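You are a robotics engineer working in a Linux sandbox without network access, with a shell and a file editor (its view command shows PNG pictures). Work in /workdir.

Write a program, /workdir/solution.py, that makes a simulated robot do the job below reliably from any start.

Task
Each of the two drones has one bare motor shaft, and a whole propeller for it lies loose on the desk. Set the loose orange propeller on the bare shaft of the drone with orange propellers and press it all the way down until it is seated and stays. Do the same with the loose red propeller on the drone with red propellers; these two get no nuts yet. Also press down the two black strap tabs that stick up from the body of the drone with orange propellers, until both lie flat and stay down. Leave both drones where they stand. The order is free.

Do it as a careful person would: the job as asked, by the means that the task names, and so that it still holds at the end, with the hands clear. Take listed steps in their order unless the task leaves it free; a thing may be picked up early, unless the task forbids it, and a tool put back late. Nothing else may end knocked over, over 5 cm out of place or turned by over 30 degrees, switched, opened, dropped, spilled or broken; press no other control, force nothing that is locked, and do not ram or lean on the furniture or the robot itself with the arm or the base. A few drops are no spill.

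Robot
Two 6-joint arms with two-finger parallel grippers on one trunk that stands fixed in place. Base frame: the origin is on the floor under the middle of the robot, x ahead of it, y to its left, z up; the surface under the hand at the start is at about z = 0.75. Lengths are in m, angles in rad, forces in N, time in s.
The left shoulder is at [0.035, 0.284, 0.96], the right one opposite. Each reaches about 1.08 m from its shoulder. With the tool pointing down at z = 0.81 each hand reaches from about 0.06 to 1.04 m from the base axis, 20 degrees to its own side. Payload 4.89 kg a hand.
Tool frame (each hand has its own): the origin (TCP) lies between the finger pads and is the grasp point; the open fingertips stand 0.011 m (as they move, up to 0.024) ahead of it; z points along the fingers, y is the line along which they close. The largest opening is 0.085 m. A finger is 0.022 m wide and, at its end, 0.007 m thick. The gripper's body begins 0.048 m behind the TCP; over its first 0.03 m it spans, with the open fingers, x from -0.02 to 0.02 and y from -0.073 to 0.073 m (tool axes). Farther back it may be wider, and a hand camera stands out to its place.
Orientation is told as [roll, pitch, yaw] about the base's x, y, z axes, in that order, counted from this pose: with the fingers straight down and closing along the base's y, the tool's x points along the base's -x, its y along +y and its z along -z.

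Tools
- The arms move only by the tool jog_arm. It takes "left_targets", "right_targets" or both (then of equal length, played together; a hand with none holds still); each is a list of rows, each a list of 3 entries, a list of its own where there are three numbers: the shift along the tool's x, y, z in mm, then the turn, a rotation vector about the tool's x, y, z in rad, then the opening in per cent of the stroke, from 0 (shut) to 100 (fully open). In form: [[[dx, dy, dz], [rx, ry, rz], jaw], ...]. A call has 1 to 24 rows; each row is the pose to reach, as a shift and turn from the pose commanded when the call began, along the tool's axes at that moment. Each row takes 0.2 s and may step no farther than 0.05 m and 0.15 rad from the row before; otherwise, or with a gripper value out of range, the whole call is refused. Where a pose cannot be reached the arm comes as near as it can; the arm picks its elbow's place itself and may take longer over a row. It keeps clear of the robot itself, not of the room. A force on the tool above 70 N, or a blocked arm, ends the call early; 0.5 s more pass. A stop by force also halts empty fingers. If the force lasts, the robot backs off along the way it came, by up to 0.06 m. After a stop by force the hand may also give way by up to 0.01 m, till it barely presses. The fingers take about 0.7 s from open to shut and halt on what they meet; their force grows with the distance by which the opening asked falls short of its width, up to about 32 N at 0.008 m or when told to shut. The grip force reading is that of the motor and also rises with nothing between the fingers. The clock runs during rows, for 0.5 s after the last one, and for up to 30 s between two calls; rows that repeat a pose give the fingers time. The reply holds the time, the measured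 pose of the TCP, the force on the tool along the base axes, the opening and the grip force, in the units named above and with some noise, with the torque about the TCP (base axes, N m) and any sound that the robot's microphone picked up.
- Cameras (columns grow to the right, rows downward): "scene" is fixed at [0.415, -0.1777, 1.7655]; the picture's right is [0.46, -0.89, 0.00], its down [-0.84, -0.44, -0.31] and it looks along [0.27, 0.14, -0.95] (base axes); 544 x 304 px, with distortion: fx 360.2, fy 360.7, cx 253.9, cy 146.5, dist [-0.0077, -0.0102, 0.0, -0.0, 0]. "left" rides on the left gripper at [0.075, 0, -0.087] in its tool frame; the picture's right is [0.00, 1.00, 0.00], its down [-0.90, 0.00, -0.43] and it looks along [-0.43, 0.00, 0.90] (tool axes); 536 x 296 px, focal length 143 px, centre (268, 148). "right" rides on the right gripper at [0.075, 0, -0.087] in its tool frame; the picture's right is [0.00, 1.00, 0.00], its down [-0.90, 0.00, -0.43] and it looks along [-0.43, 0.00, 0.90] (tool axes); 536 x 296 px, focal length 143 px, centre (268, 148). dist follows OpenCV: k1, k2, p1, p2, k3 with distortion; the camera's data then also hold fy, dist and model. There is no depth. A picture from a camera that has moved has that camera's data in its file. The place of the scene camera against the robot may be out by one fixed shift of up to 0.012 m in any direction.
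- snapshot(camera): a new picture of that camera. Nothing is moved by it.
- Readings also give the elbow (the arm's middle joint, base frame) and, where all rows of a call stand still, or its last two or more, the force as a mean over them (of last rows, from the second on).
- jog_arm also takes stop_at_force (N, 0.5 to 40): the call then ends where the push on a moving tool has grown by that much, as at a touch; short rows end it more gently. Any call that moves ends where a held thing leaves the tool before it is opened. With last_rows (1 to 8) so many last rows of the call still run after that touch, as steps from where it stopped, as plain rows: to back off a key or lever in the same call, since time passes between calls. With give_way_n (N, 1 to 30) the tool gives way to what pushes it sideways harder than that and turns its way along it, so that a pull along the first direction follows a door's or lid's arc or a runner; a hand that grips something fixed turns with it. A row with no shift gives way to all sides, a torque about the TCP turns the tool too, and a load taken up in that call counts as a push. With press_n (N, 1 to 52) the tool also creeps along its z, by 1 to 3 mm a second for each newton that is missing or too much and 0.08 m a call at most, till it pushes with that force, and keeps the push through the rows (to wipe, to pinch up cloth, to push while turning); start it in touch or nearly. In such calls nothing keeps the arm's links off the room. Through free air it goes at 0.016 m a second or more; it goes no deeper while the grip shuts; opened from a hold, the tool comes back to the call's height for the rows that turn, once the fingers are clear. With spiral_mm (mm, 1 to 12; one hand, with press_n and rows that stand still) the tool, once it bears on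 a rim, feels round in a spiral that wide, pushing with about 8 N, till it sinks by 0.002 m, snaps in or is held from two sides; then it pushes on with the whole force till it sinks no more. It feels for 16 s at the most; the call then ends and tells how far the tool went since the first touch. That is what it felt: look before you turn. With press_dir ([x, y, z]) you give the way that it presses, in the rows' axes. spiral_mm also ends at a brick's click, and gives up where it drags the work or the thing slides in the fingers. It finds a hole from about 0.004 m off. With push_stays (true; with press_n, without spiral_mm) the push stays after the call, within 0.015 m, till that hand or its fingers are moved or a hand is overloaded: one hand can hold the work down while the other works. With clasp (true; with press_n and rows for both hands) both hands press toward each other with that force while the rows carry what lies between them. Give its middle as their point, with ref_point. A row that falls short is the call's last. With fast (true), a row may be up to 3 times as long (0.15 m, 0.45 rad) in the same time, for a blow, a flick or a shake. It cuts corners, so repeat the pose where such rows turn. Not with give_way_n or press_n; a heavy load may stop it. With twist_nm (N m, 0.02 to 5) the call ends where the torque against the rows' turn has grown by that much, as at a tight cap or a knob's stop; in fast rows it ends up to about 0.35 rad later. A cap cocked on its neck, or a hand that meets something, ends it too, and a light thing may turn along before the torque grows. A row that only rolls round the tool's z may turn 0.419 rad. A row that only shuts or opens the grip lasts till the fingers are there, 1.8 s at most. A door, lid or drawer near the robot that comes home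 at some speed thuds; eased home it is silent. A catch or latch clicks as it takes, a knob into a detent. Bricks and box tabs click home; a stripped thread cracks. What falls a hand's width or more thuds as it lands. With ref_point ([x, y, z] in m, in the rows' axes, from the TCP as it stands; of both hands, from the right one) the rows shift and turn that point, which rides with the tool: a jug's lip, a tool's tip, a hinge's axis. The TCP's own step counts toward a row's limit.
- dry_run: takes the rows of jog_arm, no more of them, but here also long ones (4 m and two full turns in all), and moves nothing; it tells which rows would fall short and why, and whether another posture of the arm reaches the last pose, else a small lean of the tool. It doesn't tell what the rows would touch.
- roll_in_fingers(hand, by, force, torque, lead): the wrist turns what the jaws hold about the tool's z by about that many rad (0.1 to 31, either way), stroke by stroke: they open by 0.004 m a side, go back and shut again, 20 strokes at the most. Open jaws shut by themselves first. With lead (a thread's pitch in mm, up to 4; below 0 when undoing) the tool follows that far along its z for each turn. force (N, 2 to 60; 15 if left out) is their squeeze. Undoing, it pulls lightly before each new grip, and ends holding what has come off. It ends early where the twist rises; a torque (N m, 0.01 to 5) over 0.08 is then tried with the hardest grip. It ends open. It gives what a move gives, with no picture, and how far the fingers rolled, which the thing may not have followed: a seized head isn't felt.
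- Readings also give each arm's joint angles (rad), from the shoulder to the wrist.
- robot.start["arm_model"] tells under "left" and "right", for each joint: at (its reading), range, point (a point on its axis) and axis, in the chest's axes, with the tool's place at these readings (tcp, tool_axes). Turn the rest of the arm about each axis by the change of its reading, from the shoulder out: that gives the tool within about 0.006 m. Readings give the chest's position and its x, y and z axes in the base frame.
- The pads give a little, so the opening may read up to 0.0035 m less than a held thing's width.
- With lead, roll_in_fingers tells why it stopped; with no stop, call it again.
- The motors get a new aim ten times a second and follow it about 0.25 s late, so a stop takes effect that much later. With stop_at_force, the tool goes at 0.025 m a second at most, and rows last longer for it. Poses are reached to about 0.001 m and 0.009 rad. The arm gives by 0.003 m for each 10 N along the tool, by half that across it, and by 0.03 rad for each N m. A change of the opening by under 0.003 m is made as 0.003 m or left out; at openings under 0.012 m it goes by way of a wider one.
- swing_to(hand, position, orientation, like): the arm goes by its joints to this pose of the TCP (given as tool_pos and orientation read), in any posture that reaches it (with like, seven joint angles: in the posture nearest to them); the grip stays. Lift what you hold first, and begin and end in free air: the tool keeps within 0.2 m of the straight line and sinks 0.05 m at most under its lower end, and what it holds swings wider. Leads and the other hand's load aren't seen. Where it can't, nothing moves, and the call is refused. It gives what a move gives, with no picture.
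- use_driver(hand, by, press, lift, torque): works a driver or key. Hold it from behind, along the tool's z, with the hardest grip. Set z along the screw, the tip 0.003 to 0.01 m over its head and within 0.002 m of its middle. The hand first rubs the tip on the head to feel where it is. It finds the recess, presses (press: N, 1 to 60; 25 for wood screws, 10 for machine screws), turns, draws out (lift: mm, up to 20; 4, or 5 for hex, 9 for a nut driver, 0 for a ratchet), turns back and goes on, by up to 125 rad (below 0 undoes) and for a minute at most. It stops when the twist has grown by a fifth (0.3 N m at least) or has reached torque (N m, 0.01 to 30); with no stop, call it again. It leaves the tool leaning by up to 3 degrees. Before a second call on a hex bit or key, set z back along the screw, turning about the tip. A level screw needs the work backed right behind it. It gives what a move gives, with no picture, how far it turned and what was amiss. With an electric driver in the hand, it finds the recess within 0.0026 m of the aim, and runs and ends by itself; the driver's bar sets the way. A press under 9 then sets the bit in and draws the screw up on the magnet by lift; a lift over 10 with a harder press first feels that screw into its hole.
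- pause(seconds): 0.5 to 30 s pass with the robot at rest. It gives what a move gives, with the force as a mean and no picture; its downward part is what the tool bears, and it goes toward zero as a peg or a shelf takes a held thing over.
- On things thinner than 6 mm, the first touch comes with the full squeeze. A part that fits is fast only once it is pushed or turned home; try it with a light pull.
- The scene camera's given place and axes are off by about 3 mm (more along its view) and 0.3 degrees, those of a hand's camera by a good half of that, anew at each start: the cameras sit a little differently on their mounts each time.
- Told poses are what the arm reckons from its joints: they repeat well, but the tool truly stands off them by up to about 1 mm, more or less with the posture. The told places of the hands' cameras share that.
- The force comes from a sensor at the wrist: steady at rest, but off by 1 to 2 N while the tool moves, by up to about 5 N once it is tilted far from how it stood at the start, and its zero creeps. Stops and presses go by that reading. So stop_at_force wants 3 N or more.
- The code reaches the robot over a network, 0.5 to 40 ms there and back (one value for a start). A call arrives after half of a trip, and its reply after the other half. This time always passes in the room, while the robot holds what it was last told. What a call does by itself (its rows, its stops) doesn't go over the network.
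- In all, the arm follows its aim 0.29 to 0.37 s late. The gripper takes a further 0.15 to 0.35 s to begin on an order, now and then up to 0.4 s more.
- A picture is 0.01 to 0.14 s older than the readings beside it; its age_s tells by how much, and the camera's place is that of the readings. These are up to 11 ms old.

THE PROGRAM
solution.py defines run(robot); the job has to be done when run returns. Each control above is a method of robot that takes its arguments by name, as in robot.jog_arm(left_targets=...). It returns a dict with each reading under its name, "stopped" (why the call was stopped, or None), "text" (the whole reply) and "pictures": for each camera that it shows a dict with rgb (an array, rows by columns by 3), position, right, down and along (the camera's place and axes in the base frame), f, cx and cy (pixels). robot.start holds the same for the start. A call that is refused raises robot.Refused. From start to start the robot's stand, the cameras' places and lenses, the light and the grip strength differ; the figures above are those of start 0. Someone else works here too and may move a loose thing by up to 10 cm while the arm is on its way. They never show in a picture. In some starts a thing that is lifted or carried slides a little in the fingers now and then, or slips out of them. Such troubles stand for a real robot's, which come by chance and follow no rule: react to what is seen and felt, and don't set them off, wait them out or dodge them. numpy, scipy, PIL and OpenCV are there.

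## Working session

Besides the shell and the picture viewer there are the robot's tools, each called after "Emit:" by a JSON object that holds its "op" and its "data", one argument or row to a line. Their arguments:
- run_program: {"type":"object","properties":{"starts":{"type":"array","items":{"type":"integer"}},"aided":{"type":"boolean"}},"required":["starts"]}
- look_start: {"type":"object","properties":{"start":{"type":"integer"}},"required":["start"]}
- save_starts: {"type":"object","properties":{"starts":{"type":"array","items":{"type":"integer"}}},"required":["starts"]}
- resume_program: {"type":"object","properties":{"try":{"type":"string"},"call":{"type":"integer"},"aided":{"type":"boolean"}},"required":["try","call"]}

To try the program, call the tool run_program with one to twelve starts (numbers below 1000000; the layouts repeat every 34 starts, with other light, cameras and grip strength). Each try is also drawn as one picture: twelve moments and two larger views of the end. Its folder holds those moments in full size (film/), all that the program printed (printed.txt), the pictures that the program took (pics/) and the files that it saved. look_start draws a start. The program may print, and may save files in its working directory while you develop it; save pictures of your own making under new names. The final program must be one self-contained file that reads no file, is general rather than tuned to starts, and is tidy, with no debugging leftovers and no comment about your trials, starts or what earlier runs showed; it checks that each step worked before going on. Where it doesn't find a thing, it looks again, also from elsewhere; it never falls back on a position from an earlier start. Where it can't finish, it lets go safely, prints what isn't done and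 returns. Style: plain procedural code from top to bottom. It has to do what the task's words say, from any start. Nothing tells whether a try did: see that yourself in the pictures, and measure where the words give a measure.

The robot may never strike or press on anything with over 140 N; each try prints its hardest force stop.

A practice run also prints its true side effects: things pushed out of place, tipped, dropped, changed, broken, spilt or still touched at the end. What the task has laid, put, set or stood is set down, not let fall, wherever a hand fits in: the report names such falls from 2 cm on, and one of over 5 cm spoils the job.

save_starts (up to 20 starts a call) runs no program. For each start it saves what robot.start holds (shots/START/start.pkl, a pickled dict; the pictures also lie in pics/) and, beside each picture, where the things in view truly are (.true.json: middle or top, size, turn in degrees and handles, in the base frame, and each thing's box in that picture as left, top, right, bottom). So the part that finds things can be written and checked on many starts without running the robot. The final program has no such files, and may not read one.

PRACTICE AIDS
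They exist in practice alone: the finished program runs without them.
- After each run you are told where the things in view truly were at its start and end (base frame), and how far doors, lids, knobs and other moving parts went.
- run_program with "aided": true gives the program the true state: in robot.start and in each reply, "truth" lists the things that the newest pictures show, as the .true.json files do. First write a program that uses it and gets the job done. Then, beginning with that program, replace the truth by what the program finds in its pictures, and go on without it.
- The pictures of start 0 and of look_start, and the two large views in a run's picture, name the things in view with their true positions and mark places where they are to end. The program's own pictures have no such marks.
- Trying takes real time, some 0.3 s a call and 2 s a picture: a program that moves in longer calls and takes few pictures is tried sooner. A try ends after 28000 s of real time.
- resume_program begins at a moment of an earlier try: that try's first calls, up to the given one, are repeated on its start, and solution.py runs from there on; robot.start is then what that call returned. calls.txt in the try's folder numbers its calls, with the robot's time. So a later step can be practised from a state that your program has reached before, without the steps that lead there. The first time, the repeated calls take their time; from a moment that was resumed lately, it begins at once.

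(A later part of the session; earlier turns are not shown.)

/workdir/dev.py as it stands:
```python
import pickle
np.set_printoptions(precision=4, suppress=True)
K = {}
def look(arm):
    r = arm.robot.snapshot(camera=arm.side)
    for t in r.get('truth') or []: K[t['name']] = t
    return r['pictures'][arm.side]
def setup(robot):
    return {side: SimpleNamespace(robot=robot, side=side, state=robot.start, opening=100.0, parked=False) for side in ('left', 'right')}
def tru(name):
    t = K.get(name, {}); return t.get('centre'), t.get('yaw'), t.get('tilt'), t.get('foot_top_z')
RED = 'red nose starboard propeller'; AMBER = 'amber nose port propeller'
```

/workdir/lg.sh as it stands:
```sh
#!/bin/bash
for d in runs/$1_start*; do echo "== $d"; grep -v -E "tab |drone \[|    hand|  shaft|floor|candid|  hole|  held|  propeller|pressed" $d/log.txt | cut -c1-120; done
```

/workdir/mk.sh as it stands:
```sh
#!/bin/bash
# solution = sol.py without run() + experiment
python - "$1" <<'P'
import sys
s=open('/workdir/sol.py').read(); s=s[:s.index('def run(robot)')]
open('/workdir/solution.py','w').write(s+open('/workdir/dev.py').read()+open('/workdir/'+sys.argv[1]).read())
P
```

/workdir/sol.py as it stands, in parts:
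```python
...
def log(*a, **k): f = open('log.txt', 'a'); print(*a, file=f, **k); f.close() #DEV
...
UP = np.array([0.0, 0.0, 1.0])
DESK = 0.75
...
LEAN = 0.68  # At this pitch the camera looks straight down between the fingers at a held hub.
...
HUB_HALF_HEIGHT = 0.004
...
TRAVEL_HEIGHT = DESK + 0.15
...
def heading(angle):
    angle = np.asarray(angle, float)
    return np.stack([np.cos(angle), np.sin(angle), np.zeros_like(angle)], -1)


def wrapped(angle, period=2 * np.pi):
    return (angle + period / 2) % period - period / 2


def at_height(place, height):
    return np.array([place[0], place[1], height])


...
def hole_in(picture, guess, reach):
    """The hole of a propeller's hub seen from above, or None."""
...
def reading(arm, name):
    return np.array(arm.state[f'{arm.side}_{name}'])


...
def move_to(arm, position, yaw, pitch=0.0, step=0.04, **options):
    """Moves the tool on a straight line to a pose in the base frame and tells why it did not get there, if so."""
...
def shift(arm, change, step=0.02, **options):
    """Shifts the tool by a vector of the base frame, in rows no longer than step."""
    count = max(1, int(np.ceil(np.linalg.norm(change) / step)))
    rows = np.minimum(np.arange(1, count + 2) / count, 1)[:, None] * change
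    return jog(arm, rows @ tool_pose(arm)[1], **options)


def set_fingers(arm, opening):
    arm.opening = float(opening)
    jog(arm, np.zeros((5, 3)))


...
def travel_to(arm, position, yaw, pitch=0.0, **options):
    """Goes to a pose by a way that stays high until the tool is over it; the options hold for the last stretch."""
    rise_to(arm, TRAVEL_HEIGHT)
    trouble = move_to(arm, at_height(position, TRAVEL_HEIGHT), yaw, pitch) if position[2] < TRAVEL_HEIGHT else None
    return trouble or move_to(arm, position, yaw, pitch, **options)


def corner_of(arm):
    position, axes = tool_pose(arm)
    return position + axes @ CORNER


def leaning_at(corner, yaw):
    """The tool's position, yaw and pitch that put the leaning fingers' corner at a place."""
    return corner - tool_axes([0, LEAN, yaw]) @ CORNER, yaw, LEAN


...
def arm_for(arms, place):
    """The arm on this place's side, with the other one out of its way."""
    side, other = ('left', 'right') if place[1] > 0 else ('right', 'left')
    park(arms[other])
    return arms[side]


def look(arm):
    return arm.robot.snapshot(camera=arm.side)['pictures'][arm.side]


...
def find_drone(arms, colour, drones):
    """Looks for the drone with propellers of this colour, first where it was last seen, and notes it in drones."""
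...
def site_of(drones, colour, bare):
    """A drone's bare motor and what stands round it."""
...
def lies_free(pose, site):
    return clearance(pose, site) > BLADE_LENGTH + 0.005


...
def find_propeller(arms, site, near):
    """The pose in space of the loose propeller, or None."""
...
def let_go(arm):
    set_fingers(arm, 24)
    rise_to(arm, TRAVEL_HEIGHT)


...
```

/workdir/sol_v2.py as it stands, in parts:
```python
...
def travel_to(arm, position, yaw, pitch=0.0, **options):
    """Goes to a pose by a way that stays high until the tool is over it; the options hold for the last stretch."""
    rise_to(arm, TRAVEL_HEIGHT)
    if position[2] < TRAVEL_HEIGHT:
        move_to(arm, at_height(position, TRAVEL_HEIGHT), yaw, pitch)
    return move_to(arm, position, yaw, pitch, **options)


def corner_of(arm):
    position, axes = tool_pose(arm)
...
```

```bash
cd /workdir && ./lg.sh 039
```

```text
== runs/039_start2
  SHORT [ 0.8897 -0.1373  0.9566] -0.15578292519943293 [ 0.884  -0.1434  0.9606]
  SHORT [0.8836 0.0994 0.9566] -0.12476646259971647 [0.8718 0.1122 0.9583]
  SHORT [0.8834 0.0967 0.9566] -0.1782829251994329 [0.8721 0.1113 0.958 ]
  SHORT [0.8837 0.0975 0.9566] -0.17453292519943298 [0.8729 0.1099 0.9575]
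DROP (0.036, 0.003) orange ([0.746, -0.257, 0.758], -93.0, 3)
  SHORT [ 0.8888 -0.1388  0.9566] -0.1670329251994329 [ 0.8798 -0.1452  0.9513]
  tilted [ 0.744 -0.242  0.758] 5 0.84 3
  slide [ 0.742 -0.29   0.754] tip 0.7588 [ 0.5 -0.8  1.6]
  slid [ 0.7386 -0.3342  0.7529] [0.8 1.4 3.7] None
  SHORT [ 0.8892 -0.1377  0.9566] -0.1670329251994329 [ 0.8854 -0.1424  0.9533]
  tilted [ 0.744 -0.243  0.761] 3 0.84 3
  slide [ 0.741 -0.291  0.759] tip 0.7588 [-0.9 -1.3  1.6]
  slid [ 0.7385 -0.3353  0.753 ] [0.6 1.6 1.9] None
  tilted [ 0.745 -0.243  0.759] 6 0.84 3
  slide [ 0.742 -0.291  0.755] tip 0.7589 [ 0.2 -0.9  1.4]
  slid [ 0.7393 -0.335   0.7529] [0.1 1.6 2.3] None
  SHORT [ 0.8894 -0.1386  0.9566] -0.1670329251994329 [ 0.8855 -0.1444  0.954 ]
  tilted [ 0.744 -0.243  0.759] 3 0.84 3
  blade [ 0.741 -0.29   0.757] taken 0.7809 0.0079 [-1.9 -1.3  8.2] 18.9
  set down [ 0.7459 -0.43    0.7904] 0.0014 : the force on the t
  SHORT [ 0.889  -0.1389  0.9566] -0.1670329251994329 [ 0.8861 -0.1473  0.9548]
  DRONE MOVED [-0.     0.    -0.054]
  tilted [ 0.649 -0.298  0.758] 81 0.49 0
DROP (0.024, 0.019) orange ([0.75, -0.244, 0.766], -89.0, 23)
  tilted [ 0.748 -0.229  0.77 ] 25 0.73 3
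  slide [ 0.747 -0.277  0.761] tip 0.7659 [-0.5 -0.7  0.5]
  slid [ 0.7477 -0.3203  0.7529] [0.1 1.7 3.1] None
  tilted [ 0.745 -0.233  0.761] 9 0.82 3
  slide [ 0.748 -0.281  0.758] tip 0.7592 [-0.5 -1.6  1.3]
  slid [ 0.7513 -0.3257  0.7531] [1.  1.2 2.3] None
  tilted [ 0.744 -0.235  0.76 ] 7 0.8 3
  slide [ 0.748 -0.282  0.758] tip 0.7588 [-0.2 -0.4  0.5]
  slid [ 0.7521 -0.3269  0.753 ] [-0.6  0.7  2.6] None
  tilted [ 0.744 -0.235  0.759] 6 0.8 3
  blade [ 0.748 -0.283  0.758] taken 0.7812 0.0076 [-1.3 -1.5  8.9] 21.3
  set down [ 0.7482 -0.2836  0.7848] 0.005  the force on the to
  tilted [ 0.736 -0.235  0.762] 2 0.79 3
  blade [ 0.748 -0.281  0.76 ] taken 0.7815 0.0076 [-0.6 -3.1  9.8] 22.3
  set down [ 0.7489 -0.2819  0.7869] 0.004  the force on the to
  DRONE MOVED [-0.003  0.001 -0.114]
  tilted [ 0.724 -0.239  0.758] 9 0.81 3
  blade [ 0.747 -0.281  0.761] taken 0.7802 0.0086 [ 0.  -2.2  6.9] 16.9
  set down [ 0.7486 -0.2808  0.7891] 0.0014  the force on the to
  DRONE MOVED [-0.005  0.004 -0.171]
  tilted [ 0.704 -0.251  0.76 ] 15 0.79 3
  slide [ 0.662 -0.271  0.748] tip 0.757 [-0.3 -1.2  1.3]
  slid [ 0.6212 -0.2906  0.745 ] [ 0.3 -1.5  0.1] None
  tilted [ 0.704 -0.251  0.76 ] 17 0.78 2
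  slide [ 0.662 -0.27   0.746] tip 0.7575999999999999 [-0.4 -0.8  0.1]
  slid [ 0.6215 -0.2895  0.7435] [ 0.1 -0.9 -0.7] None
  tilted [ 0.703 -0.25   0.756] 18 0.77 3
  slide [ 0.662 -0.27   0.771] tip 0.7575 [-0.3 -1.1  1.5]
  slid [ 0.6214 -0.2899  0.7447] [-0.3 -0.5 -0.8] None
  tilted [ 0.695 -0.248  0.76 ] 3 0.75 3
  blade [ 0.653 -0.27   0.757] taken 0.7746 0.0072 [ 0.1 -2.1  3.2] 0.2
  set down [ 0.7057 -0.4035  0.7773] 0.0068 : the force on the t
  tilted [ 0.683 -0.241  0.758] 9 0.68 3
  by hub 0.61 0.028 True
DROP (0.012, -0.003) orange ([0.694, -0.213, 0.759], -106.0, 1)
  tilted [ 0.695 -0.198  0.762] 14 0.69 3
  slide [ 0.679 -0.243  0.767] tip 0.7584 [-0.3 -1.6  1. ]
  slid [ 0.6644 -0.2847  0.7498] [1.7 2.1 4.5] None
  tilted [ 0.696 -0.198  0.762] 13 0.68 3
  slide [ 0.68  -0.243  0.767] tip 0.7585 [-0.6 -1.5  0.8]
  slid [ 0.6642 -0.2858  0.7501] [-0.6 -1.1  0.9] None
  SHORT [0.8828 0.0963 0.9566] -0.18203292519943304 [0.8705 0.1092 0.958 ]
  SHORT [0.8836 0.0972 0.9566] -0.1782829251994329 [0.8712 0.1087 0.9582]
  SHORT [0.8838 0.0962 0.9566] -0.18953292519943288 [0.8713 0.1079 0.9572]
DROP (0.034, 0.001) red ([0.765, 0.231, 0.764], -56.0, 19)
  SHORT [0.8834 0.0962 0.9566] -0.18953292519943288 [0.8375 0.1549 0.9333]
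  SHORT [0.8842 0.1008 0.9566] -0.163282925199433 [0.8414 0.1487 0.9367]
  SHORT [0.8817 0.0974 0.9566] -0.17453292519943298 [0.8473 0.1414 0.9388]
  tilted [0.765 0.243 0.762] 28 0.79 3
  slide [0.774 0.288 0.746] tip 0.7572 [0.4 0.  1.9]
  slid [0.7829 0.332  0.7499] [-1.6  0.4  3.9] None
  SHORT [0.8816 0.0973 0.9566] -0.17453292519943298 [0.8747 0.1131 0.9514]
  tilted [0.766 0.242 0.757] 2 0.72 3
  slide [0.773 0.29  0.758] tip 0.7564 [-0.1  0.6  1.6]
  slid [0.7803 0.3337 0.7498] [-1.1 -2.1  3.7] None
  SHORT [0.8826 0.0978 0.9566] -0.15578292519943293 [0.876  0.1145 0.9532]
  tilted [0.768 0.241 0.755] 10 0.75 3
  slide [0.774 0.287 0.747] tip 0.7568 [0.6 1.  1.3]
  slid [0.7805 0.3319 0.75  ] [-0.5  0.2  4. ] None
  SHORT [0.8849 0.0999 0.9566] -0.1370329251994329 [0.8764 0.1148 0.9529]
  DRONE MOVED [-0.     0.    -0.052]
  tilted [0.766 0.242 0.756] 3 0.73 3
  blade [0.773 0.289 0.754] taken 0.7805 0.0068 [0.2 1.  7.8] 22.6
  set down [0.7741 0.2905 0.7864] 0.0032 the force on the too
  SHORT [0.8839 0.0966 0.9566] -0.18953292519943288 [0.8745 0.1093 0.9531]
  SHORT [ 0.9932 -0.0639  0.9166] 0.0 [ 0.8965 -0.1537  0.9422]
  SHORT [ 0.9132 -0.1339  0.9166] 0.0 [ 0.8979 -0.1517  0.9382]
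  SHORT [0.9132 0.0061 0.9166] 0.0 [ 0.8961 -0.1423  0.9364]
  tilted [ 0.987 -0.061  0.767] 76 0.47 0
  tilted [0.761 0.25  0.749] 32 0.72 3
  blade [0.781 0.292 0.76 ] taken 0.7799 0.0072 [-1.4  1.2  6.4] 11.7
  set down [0.7881 0.4199 0.7783] 0.0068  the held thing left
  SHORT [0.8834 0.0967 0.9566] -0.1782829251994329 [0.8764 0.1149 0.9524]
  SHORT [0.8829 0.0948 0.9566] -0.19328292519943302 [0.8765 0.1127 0.9521]
  SHORT [0.8823 0.0954 0.9566] -0.17078292519943306 [0.875  0.111  0.9534]
DROP (0.028, 0.012) red ([0.746, 0.226, 0.773], -59.0, 32)
  SHORT [0.8834 0.0947 0.9566] -0.19328292519943302 [0.8388 0.1428 0.9373]
  SHORT [0.8809 0.0951 0.9566] -0.18203292519943304 [0.8437 0.1354 0.9391]
  SHORT [0.8808 0.0958 0.9566] -0.17453292519943298 [0.8486 0.1299 0.9424]
  tilted [0.749 0.238 0.755] 32 0.64 3
  slide [0.759 0.285 0.756] tip 0.7589 [-0.3  0.8  1.8]
  slid [0.768  0.329  0.7499] [-0.7 -2.   4.6] None
  SHORT [0.8811 0.0956 0.9566] -0.1782829251994329 [0.8736 0.11   0.9514]
  tilted [0.748 0.238 0.759] 14 0.67 3
  slide [0.758 0.285 0.76 ] tip 0.7591 [0.1 0.7 1.1]
  slid [0.7685 0.3288 0.7499] [-0.3 -0.9  3.2] None
  SHORT [0.8828 0.0945 0.9566] -0.19328292519943302 [0.8746 0.1095 0.9526]
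  tilted [0.743 0.24  0.765] 20 0.63 3
  slide [0.756 0.285 0.757] tip 0.7594 [-0.2  0.8  2.3]
  slid [0.7686 0.3268 0.7499] [-1.5 -2.6  4.5] None
  SHORT [0.8832 0.0945 0.9566] -0.19328292519943302 [0.8745 0.1093 0.9527]
  tilted [0.742 0.241 0.773] 10 0.61 3
  blade [0.755 0.286 0.765] taken 0.7774 0.0137 [-0.1  0.7  3.1] 26.0
  set down [0.7813 0.4227 0.7746] 0.0137  the force on the to
  SHORT [0.8832 0.0946 0.9566] -0.19328292519943302 [0.8756 0.1147 0.9528]
  SHORT [0.8829 0.0944 0.9566] -0.19328292519943302 [0.8756 0.1126 0.9526]
  SHORT [0.8834 0.0944 0.9566] -0.19328292519943302 [0.8753 0.1112 0.953 ]
DROP (0.003, -0.004) red ([0.786, 0.212, 0.777], -49.0, 41)
  SHORT [0.8831 0.0945 0.9566] -0.19328292519943302 [0.8222 0.1599 0.9247]
  SHORT [0.8846 0.0985 0.9566] -0.1670329251994329 [0.8268 0.1543 0.9277]
  SHORT [0.8811 0.0957 0.9566] -0.1782829251994329 [0.8308 0.15   0.9303]
  tilted [0.781 0.223 0.773] 34 0.67 3
  slide [0.778 0.27  0.761] tip 0.7685 [0.3 1.4 1.2]
  slid [0.7747 0.315  0.7563] [-0.1  0.2  0.7] None
  SHORT [0.8804 0.0951 0.9566] -0.18203292519943304 [0.8734 0.1083 0.9529]
  SHORT [0.8848 0.0969 0.9566] -0.14726646259971643 [0.8738 0.1075 0.9533]
  SHORT [0.885  0.0981 0.9566] -0.14828292519943287 [0.8733 0.1063 0.953 ]
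  tilted [0.782 0.224 0.771] 46 0.71 3
  slide [0.776 0.27  0.76 ] tip 0.7675 [-0.3  0.4  1. ]
  slid [0.7705 0.3147 0.7538] [-0.3  0.3  0.5] None
  SHORT [0.8845 0.0973 0.9566] -0.14726646259971643 [0.875  0.1147 0.951 ]
  SHORT [0.8863 0.1011 0.9566] -0.09851646259971636 [0.8756 0.1141 0.9515]
  SHORT [0.8851 0.097  0.9566] -0.1397664625997166 [0.8762 0.1118 0.9514]
  tilted [0.779 0.229 0.768] 35 0.69 3
  slide [0.777 0.276 0.758] tip 0.7645 [0.  0.5 1.3]
  slid [0.7753 0.3205 0.7516] [0.4 0.  0.4] None
  SHORT [0.8871 0.101  0.9566] -0.10601646259971642 [0.8773 0.117  0.9513]
  SHORT [0.8849 0.0973 0.9566] -0.13601646259971645 [0.8772 0.115  0.9514]
  SHORT [0.8868 0.0999 0.9566] -0.10976646259971656 [0.8776 0.1142 0.9514]
  tilted [0.776 0.231 0.767] 78 0.64 3
  blade [0.78  0.276 0.75 ] taken 0.7824 0.0043 [ 1.4  2.9 10.3] 26.2
  set down [0.781  0.2769 0.7844] 0.0014 the force on the too
  SHORT [0.885  0.0971 0.9566] -0.13601646259971645 [0.8761 0.11   0.9518]
  SHORT [ 0.999  -0.0633  0.9166] 0.0 [ 0.8984 -0.156   0.9425]
  SHORT [ 0.919  -0.1333  0.9166] 0.0 [ 0.8991 -0.1545  0.9402]
  SHORT [0.919  0.0067 0.9166] 0.0 [ 0.8979 -0.1444  0.9372]
  tilted [ 0.861 -0.034  0.827] 79 0.51 3
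  tilted [0.763 0.233 0.762] 21 0.71 3
  blade [0.782 0.275 0.748] taken 0.7772 0.0133 [-0.1  0.2  3.1] 26.0
  set down [0.7871 0.4188 0.7745] 0.0133 
  SHORT [0.885  0.0975 0.9566] -0.13226646259971653 [0.8782 0.1203 0.9513]
  SHORT [0.8859 0.1015 0.9566] -0.08726646259971638 [0.8786 0.1182 0.9512]
  SHORT [0.8854 0.1013 0.9566] -0.08726646259971638 [0.8778 0.1169 0.9512]
DROP (0.001, 0.0005) red ([0.761, 0.198, 0.806], -42.0, 45)
  SHORT [0.8863 0.1017 0.9566] -0.09476646259971644 [0.8365 0.1434 0.9335]
  SHORT [0.883  0.0989 0.9566] -0.12101646259971655 [0.8411 0.1388 0.9359]
  SHORT [0.8825 0.0987 0.9566] -0.11351646259971648 [0.8461 0.1317 0.9397]
  tilted [0.758 0.208 0.798] 48 0.68 3
  blade [0.763 0.24  0.763] taken 0.7773 0.0065 [0.9 0.4 1.4] 0.3
  set down [0.7737 0.4085 0.7742] 0.0065 
  SHORT [0.8832 0.0979 0.9566] -0.12851646259971639 [0.8747 0.1149 0.9535]
  SHORT [0.8847 0.0981 0.9566] -0.12851646259971639 [0.8753 0.1128 0.9525]
  SHORT [0.8847 0.0981 0.9566] -0.12851646259971639 [0.8757 0.1118 0.9531]
  tilted [0.752 0.234 0.763] 44 0.62 3
  slide [0.771 0.277 0.768] tip 0.7592 [-0.4  0.8  1.3]
  slid [0.7892 0.3184 0.7518] [-0.2  0.6  0.3] None
== runs/039_start3
DROP (0.028, 0.003) orange ([0.691, -0.248, 0.762], -84.0, 15)
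  tilted [ 0.692 -0.235  0.767] 19 0.8 3
  slide [ 0.696 -0.282  0.76 ] tip 0.7595 [0.3 0.6 0.8]
  slid [ 0.6997 -0.3267  0.7529] [-0.3  2.9  3.6] None
  tilted [ 0.692 -0.235  0.763] 18 0.81 3
  slide [ 0.696 -0.282  0.756] tip 0.759 [0.2 0.5 2.2]
  slid [ 0.6993 -0.3274  0.7529] [0.3 2.5 2.7] None
  tilted [ 0.692 -0.235  0.767] 17 0.8 3
  slide [ 0.695 -0.282  0.761] tip 0.7595 [0.  0.7 1.5]
  slid [ 0.6992 -0.3262  0.7529] [-0.4  2.3  2.6] None
  tilted [ 0.692 -0.235  0.766] 20 0.8 3
  blade [ 0.696 -0.282  0.758] taken 0.7773 0.0143 [0.7 0.6 1.5] 18.9
  set down [ 0.6963 -0.2821  0.8036] 0.0059  the held thing left
  tilted [ 0.693 -0.237  0.76 ] 4 0.83 3
  blade [ 0.701 -0.285  0.761] taken 0.7798 0.0081 [-1.2  0.   7.8] 17.8
  set down [ 0.7016 -0.2855  0.7856] 0.004  the force on the to
  DRONE MOVED [-0.001  0.001 -0.061]
  tilted [ 0.685 -0.239  0.76 ] 4 0.82 3
  blade [ 0.704 -0.283  0.761] taken 0.7803 0.0081 [-0.5 -0.2  7. ] 18.0
  set down [ 0.7046 -0.2844  0.7853] 0.004  the force on the to
  DRONE MOVED [-0.001 -0.    -0.056]
  tilted [ 0.682 -0.24   0.759] 7 0.84 3
  by hub -0.35 0.011 True
DROP (0.029, -0.016) orange ([0.669, -0.239, 0.759], -103.0, 1)
  tilted [ 0.673 -0.226  0.766] 4 0.68 3
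  slide [ 0.661 -0.272  0.763] tip 0.7581 [0.7 0.4 1.6]
  slid [ 0.6514 -0.3147  0.753 ] [0.8 2.7 4.1] None
  tilted [ 0.673 -0.226  0.765] 4 0.69 3
  slide [ 0.661 -0.273  0.762] tip 0.7581 [0.1 0.8 0.7]
  slid [ 0.6509 -0.3162  0.7529] [1.4 2.2 2.4] None
  tilted [ 0.673 -0.226  0.764] 1 0.68 3
  slide [ 0.661 -0.272  0.764] tip 0.7581 [-0.2  0.5  1.1]
  slid [ 0.6497 -0.315   0.7528] [0.9 2.7 3.4] None
  tilted [ 0.673 -0.224  0.763] 3 0.69 3
  blade [ 0.661 -0.271  0.765] taken 0.7811 0.0084 [-0.3 -1.3  9.3] 19.8
  set down [ 0.6896 -0.4289  0.786 ] 0.0015 : the force on the t
  DRONE MOVED [-0.004  0.002 -0.201]
DROP (-0.018, -0.012) orange ([0.647, -0.164, 0.769], -104.0, 17)
  tilted [ 0.652 -0.15   0.768] 18 0.81 3
  slide [ 0.618 -0.118  0.756] tip 0.7585999999999999 [-0.5  0.9  0.8]
  slid [ 0.5855 -0.0868  0.7484] [-0.1  0.7 -0.1] None
  tilted [ 0.652 -0.15   0.767] 17 0.81 3
  slide [ 0.618 -0.118  0.755] tip 0.7586999999999999 [-0.3  0.4  1.2]
  slid [ 0.5856 -0.0873  0.748 ] [-0.1  0.3 -0.3] None
  tilted [ 0.652 -0.15   0.766] 15 0.81 3
  slide [ 0.64  -0.195  0.777] tip 0.7629 [0.  0.5 1.2]
  slid [ 0.6289 -0.2382  0.753 ] [0.7 2.8 2.7] None
  tilted [ 0.648 -0.153  0.763] 13 0.72 3
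  blade [ 0.632 -0.198  0.771] taken 0.7821 0.0077 [-1.7 -1.3  7. ] 18.7
  set down [ 0.6857 -0.4273  0.7888] 0.0015 : the force on the t
  DRONE MOVED [ 0.003 -0.004  0.384]
DROP (0.001, 0.0005) orange ([0.698, -0.224, 0.788], -92.0, 44)
  tilted [ 0.7   -0.215  0.804] 46 0.78 3
  blade [ 0.697 -0.249  0.77 ] taken 0.7782 0.0071 [ 0.8  0.9 -0.1] 0.2
  set down [ 0.6979 -0.4163  0.7773] 0.0068 : the force on the t
DROP (0.027, -0.01) red ([0.719, 0.229, 0.758], -70.0, 3)
  tilted [0.725 0.238 0.753] 6 0.76 3
  slide [0.742 0.282 0.748] tip 0.7556999999999999 [2.2 0.4 2.4]
  slid [0.7595 0.3246 0.7499] [1.3 0.5 1.2] None
  tilted [0.724 0.238 0.755] 10 0.77 3
  slide [0.742 0.282 0.747] tip 0.7555999999999999 [1.1 1.  0.7]
  slid [0.7588 0.324  0.7501] [ 1.1 -0.6  0.8] None
  tilted [0.724 0.238 0.754] 4 0.76 3
  slide [0.742 0.282 0.751] tip 0.7555999999999999 [0.8 1.3 1.6]
  slid [0.7583 0.3243 0.7498] [0.2 0.4 1.3] None
  tilted [0.724 0.238 0.754] 7 0.76 3
  blade [0.741 0.283 0.748] taken 0.7786 0.0077 [1.4 0.7 5.1] 16.3
  set down [0.7385 0.4207 0.7851] 0.0015  the force on the to
DROP (0.026, -0.001) red ([0.708, 0.221, 0.767], -54.0, 21)
  tilted [0.709 0.229 0.767] 28 0.68 3
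  slide [0.716 0.273 0.747] tip 0.7585 [1.7 0.3 1.6]
  slid [0.7223 0.3164 0.7537] [ 1.5 -0.3  1.2] None
  tilted [0.708 0.23  0.77 ] 30 0.7 3
  slide [0.716 0.272 0.748] tip 0.758 [1.  0.7 2. ]
  slid [0.7248 0.3161 0.7527] [1.6 0.1 0.9] None
  tilted [0.708 0.23  0.765] 23 0.72 3
  slide [0.715 0.276 0.752] tip 0.7578 [1.5 0.  2.3]
  slid [0.7222 0.3201 0.7512] [1.1 0.1 1. ] None
  tilted [0.709 0.23  0.765] 29 0.72 3
  blade [0.716 0.272 0.744] taken 0.7765 0.0139 [1.5 0.4 1.1] 18.0
  set down [0.7287 0.4181 0.7735] 0.0139 
DROP (-0.012, 0.001) red ([0.738, 0.183, 0.765], -43.0, 20)
  tilted [0.738 0.192 0.762] 20 0.67 3
  slide [0.734 0.239 0.761] tip 0.7598 [1.8 1.2 1.6]
  slid [0.7314 0.2838 0.7522] [ 1.5 -1.8  1.5] None
  tilted [0.737 0.192 0.763] 22 0.68 3
  slide [0.731 0.24  0.765] tip 0.7595999999999999 [ 2.1 -0.4  1.3]
  slid [0.726  0.2849 0.7532] [ 1.1 -0.6  0.6] None
  tilted [0.736 0.192 0.765] 18 0.67 3
  slide [0.729 0.24  0.768] tip 0.7598 [1.9 0.8 2.4]
  slid [0.7223 0.2849 0.7525] [0.7 0.2 1.1] None
  tilted [0.736 0.192 0.763] 17 0.66 3
  blade [0.726 0.239 0.761] taken 0.7787 0.0077 [-1.5  1.5  7.9] 13.5
  set down [0.7133 0.4232 0.7802] 0.0012  the force on the to
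DROP (0.001, 0.0005) red ([0.713, 0.202, 0.805], -46.0, 45)
  tilted [0.713 0.209 0.798] 48 0.68 3
  blade [0.719 0.241 0.762] taken 0.7766 0.0059 [1.5 1.1 1.6] 0.0
  set down [0.7286 0.4073 0.7745] 0.0059 
  tilted [0.745 0.202 0.76 ] 6 0.69 3
  slide [0.729 0.247 0.762] tip 0.7596999999999999 [ 2.1 -0.5  1.4]
  slid [0.7136 0.289  0.7537] [0.7 0.5 0.6] None
  tilted [0.745 0.202 0.761] 7 0.68 3
  slide [0.728 0.247 0.764] tip 0.7604 [1.5 0.3 2. ]
  slid [0.7132 0.2888 0.7563] [1.  0.6 0.8] None
  tilted [0.745 0.202 0.76 ] 5 0.67 3
  slide [0.728 0.247 0.762] tip 0.7596999999999999 [1.2 0.7 1.4]
  slid [0.7124 0.2896 0.7552] [ 1.9 -0.3  0.7] None
```

```bash
cd /workdir && sed -i '/  SHORT/d' sol.py && python - <<'E'
s=open('/workdir/sol.py').read()
old=s[s.index("    trouble = move_to(arm, at_height(position, TRAVEL"):s.index("def corner_of")]
s=s.replace(old,'''    if position[2] < TRAVEL_HEIGHT:
        move_to(arm, at_height(position, TRAVEL_HEIGHT), yaw, pitch)
    return move_to(arm, position, yaw, pitch, **options)


''')
open('/workdir/sol.py','w').write(s)
E
cat > e32.py <<'E'
NAME = {'orange': AMBER, 'red': RED}
def run(robot):
    arms = setup(robot); drones = {}
    find_drone(arms, 'orange', drones); find_drone(arms, 'red', drones)
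    for colour in ('orange', 'red'):
        site = site_of(drones, colour, np.argmin(drones[colour].mounted)); home = None
        for twist in (-0.26, 0.0, 0.26):
            for off, up in ((0.0, 0.001), (0.003, 0.001), (0.0, 0.003)):
                pose = find_propeller(arms, site, site.motor if home is None else home)
                if pose is None or not lies_free(pose, site): log('lost', pose); break
                home = pose if home is None else home
                arm = arm_for(arms, pose)
                yaw = min(wrapped(pose[5] + np.radians([0, 120, 240]) + twist), key=lambda y: abs(wrapped(y - 0.5 * site.outward)))
                ahead = heading(yaw); arm.opening = 28.0
                hole = pose[:3]
                travel_to(arm, *leaning_at(at_height(hole + 0.013 * ahead, DESK + 0.03), yaw), stop_at_force=5)
                hole = hole_in(look(arm), hole, 0.008)
                if hole is None: log('R no hole'); continue
                move_to(arm, *leaning_at(at_height(hole + 0.013 * ahead, DESK - 0.008), yaw), step=0.003, stop_at_force=4)
                floor = corner_of(arm)[2]
                h2 = hole_in(look(arm), at_height(hole, floor + HUB_HALF_HEIGHT), 0.004)
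                if h2 is None: log('R no hole 2'); continue
                arm.opening = 22.0
                move_to(arm, *leaning_at(at_height(h2 + off * ahead, floor + up), yaw), step=0.002)
                set_fingers(arm, 10)
                w, f, fz = reading(arm, 'grip_width'), reading(arm, 'grip_force'), reading(arm, 'force')[2]
                p0 = reading(arm, 'tool_pos')
                shift(arm, 0.015 * UP, 0.006)
                h3 = hole_in(look(arm), corner_of(arm) + 0.003 * UP - 0.003 * ahead, 0.006)
                log('R', colour, twist, off, up, 'floor %.4f' % floor, w, f, fz, '->', reading(arm, 'grip_width'), None if h3 is None else round(1000 * (h3 - corner_of(arm)) @ ahead, 1), tru(NAME[colour])[0][2], tru(NAME[colour])[2])
                move_to(arm, p0, yaw, LEAN, step=0.005, stop_at_force=4)
                let_go(arm)
E
./mk.sh e32.py
```

```text
(no output)
```

Emit:
{"op": "run_program", "data": {
  "starts": [3],
  "aided": true
}}

```text
start 3: the program ran to its end; ended at 502 s after 264 calls; force stops 0; side effects: none; picture: runs/040_start3/film.png
truly, at the start (base frame, m): amber drone nose port motor middle [0.695, -0.205, 0.776], turned to -0.0 degrees (shut 0.0, open 360.0); red drone nose starboard motor middle [0.715, 0.209, 0.776], turned to 0.0 degrees (shut 0.0, open 360.0); amber drone nose strap tab middle [0.789, -0.075, 0.808], turned to 70.0 degrees (shut 0.0, open 70.0); amber drone tail strap tab middle [0.814, -0.201, 0.817], turned to 70.0 degrees (shut 0.0, open 70.0); red drone nose strap tab middle [0.777, 0.147, 0.796], turned to -0.0 degrees (shut 0.0, open 70.0); red drone nose battery strap middle [0.772, 0.122, 0.79], slid to -0.0 (shut -0.003, open 0.003); red-propeller drone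 middle [0.767, 0.109, 0.777], turned -99.0 degrees; red tail starboard propeller middle [0.844, 0.199, 0.786], turned -90.0 degrees; tied strap bundle middle [0.831, 0.247, 0.77], turned -88.0 degrees; red drone tail starboard motor middle [0.847, 0.187, 0.776], turned to -0.3 degrees (shut 0.0, open 360.0); red drone tail battery strap middle [0.811, 0.09, 0.792], slid to -0.0 (shut -0.003, open 0.003); red nose starboard propeller middle [0.713, 0.371, 0.754], turned -90.0 degrees; red nose port propeller middle [0.69, 0.019, 0.786], turned -89.0 degrees; red drone tail strap tab middle [0.807, 0.065, 0.797], turned to -0.0 degrees (shut 0.0, open 70.0); red drone nose port motor middle [0.686, 0.031, 0.775], turned to 0.3 degrees (shut 0.0, open 360.0); red drone power socket middle [0.865, 0.099, 0.807], turned to 8.0 degrees (shut -15.0, open 45.0)
truly, at the end (base frame, m): amber drone nose port motor middle [0.695, -0.205, 0.776], turned to -0.0 degrees (shut 0.0, open 360.0); red drone nose starboard motor middle [0.715, 0.209, 0.776], turned to 0.0 degrees (shut 0.0, open 360.0); amber drone nose strap tab middle [0.789, -0.075, 0.808], turned to 70.0 degrees (shut 0.0, open 70.0); amber drone tail strap tab middle [0.814, -0.201, 0.817], turned to 70.0 degrees (shut 0.0, open 70.0); red nose starboard propeller middle [0.699, 0.365, 0.754], turned 174.0 degrees; tied strap bundle middle [0.831, 0.247, 0.77], turned -88.0 degrees; yellow battery plug middle [0.899, 0.424, 0.754], turned -180.0 degrees; propeller nut middle [0.847, 0.187, 0.794], turned -90.0 degrees; red drone nose strap tab middle [0.777, 0.147, 0.796], turned to -0.0 degrees (shut 0.0, open 70.0); red tail starboard propeller middle [0.844, 0.199, 0.786], turned -90.0 degrees; red drone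 tail starboard motor middle [0.847, 0.187, 0.776], turned to -0.3 degrees (shut 0.0, open 360.0); yellow battery black lead middle [0.893, 0.498, 0.758]; yellow battery red lead middle [0.901, 0.499, 0.762]; red drone nose battery strap middle [0.772, 0.122, 0.79], slid to -0.0 (shut -0.003, open 0.003); neck strap middle [0.93, 0.26, 0.763], its own corners [[0.939, 0.388, 0.751], [0.87, 0.301, 0.753], [0.87, 0.301, 0.774], [0.942, 0.389, 0.772]], 36% lying open; red-propeller drone middle [0.767, 0.109, 0.777], turned -99.0 degrees
truly, parts that move: amber drone nose port motor turns from 0 (shut) to 360 (open) degrees: -0 at the start, -0 to -0 on the way, -0 at the end; red drone nose starboard motor turns from 0 (shut) to 360 (open) degrees: 0 at the start, 0 to 0 on the way, 0 at the end; amber drone nose strap tab turns from 0 (shut) to 70 (open) degrees: 70 at the start, 70 to 70 on the way, 70 at the end; amber drone tail strap tab turns from 0 (shut) to 70 (open) degrees: 70 at the start, 70 to 70 on the way, 70 at the end; red drone nose strap tab turns from 0 (shut) to 70 (open) degrees: -0 at the start, -0 to -0 on the way, -0 at the end; red drone nose battery strap slides from -3 (shut) to 3 (open) mm: -0 at the start, -0 to -0 on the way, -0 at the end; red drone tail starboard motor turns from 0 (shut) to 360 (open) degrees: -0.3 at the start, -0.3 to -0.3 on the way, -0.3 at the end; red drone tail battery strap slides from -3 (shut) to 3 (open) mm: -0 at the start, -0 to -0 on the way, -0 at the end
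```

```bash
cd /workdir && grep -E "^R|lost" runs/040_start3/log.txt
```

```text
R orange -0.26 0.0 0.001 floor 0.7530 0.0133 16.2 4.8 -> 0.0133 -2.3 0.772 0
R orange -0.26 0.003 0.001 floor 0.7529 0.0133 15.9 4.4 -> 0.0133 -3.0 0.771 2
R orange -0.26 0.0 0.003 floor 0.7531 0.0136 16.0 1.0 -> 0.0136 -0.2 0.772 1
R orange 0.0 0.0 0.001 floor 0.7530 0.0124 16.2 6.0 -> 0.0093 None 0.757 0
R orange 0.0 0.003 0.001 floor 0.7529 0.0124 16.2 4.1 -> 0.0084 None 0.757 0
R orange 0.0 0.0 0.003 floor 0.7530 0.0121 5.8 2.8 -> 0.0043 None 0.757 0
R orange 0.26 0.0 0.001 floor 0.7531 0.0124 18.2 3.9 -> 0.0047 None 0.757 0
R orange 0.26 0.003 0.001 floor 0.7529 0.0077 8.3 4.6 -> 0.0037 None 0.767 21
R orange 0.26 0.0 0.003 floor 0.7528 0.0115 15.4 4.5 -> 0.0077 None 0.757 0
R red -0.26 0.0 0.001 floor 0.7539 0.0037 1.3 4.8 -> 0.0043 None 0.754 0
R red -0.26 0.003 0.001 floor 0.7491 0.0124 15.2 4.2 -> 0.0037 None 0.754 0
R red -0.26 0.0 0.003 floor 0.7493 0.0121 15.8 3.6 -> 0.0025 None 0.754 0
R red 0.0 0.0 0.001 floor 0.7492 0.0136 15.7 1.1 -> 0.0136 -3.2 0.769 0
R red 0.0 0.003 0.001 floor 0.7493 0.0133 17.8 1.8 -> 0.0127 -5.0 0.77 9
R red 0.0 0.0 0.003 floor 0.7494 0.0136 16.1 1.4 -> 0.0136 -1.4 0.77 3
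R red 0.26 0.0 0.001 floor 0.7492 0.0136 16.4 3.9 -> 0.0136 -2.7 0.768 1
R red 0.26 0.003 0.001 floor 0.7493 0.0136 15.9 4.4 -> 0.0136 -3.0 0.768 1
R red 0.26 0.0 0.003 floor 0.7495 0.0136 17.3 4.5 -> 0.0136 -0.7 0.769 1
```

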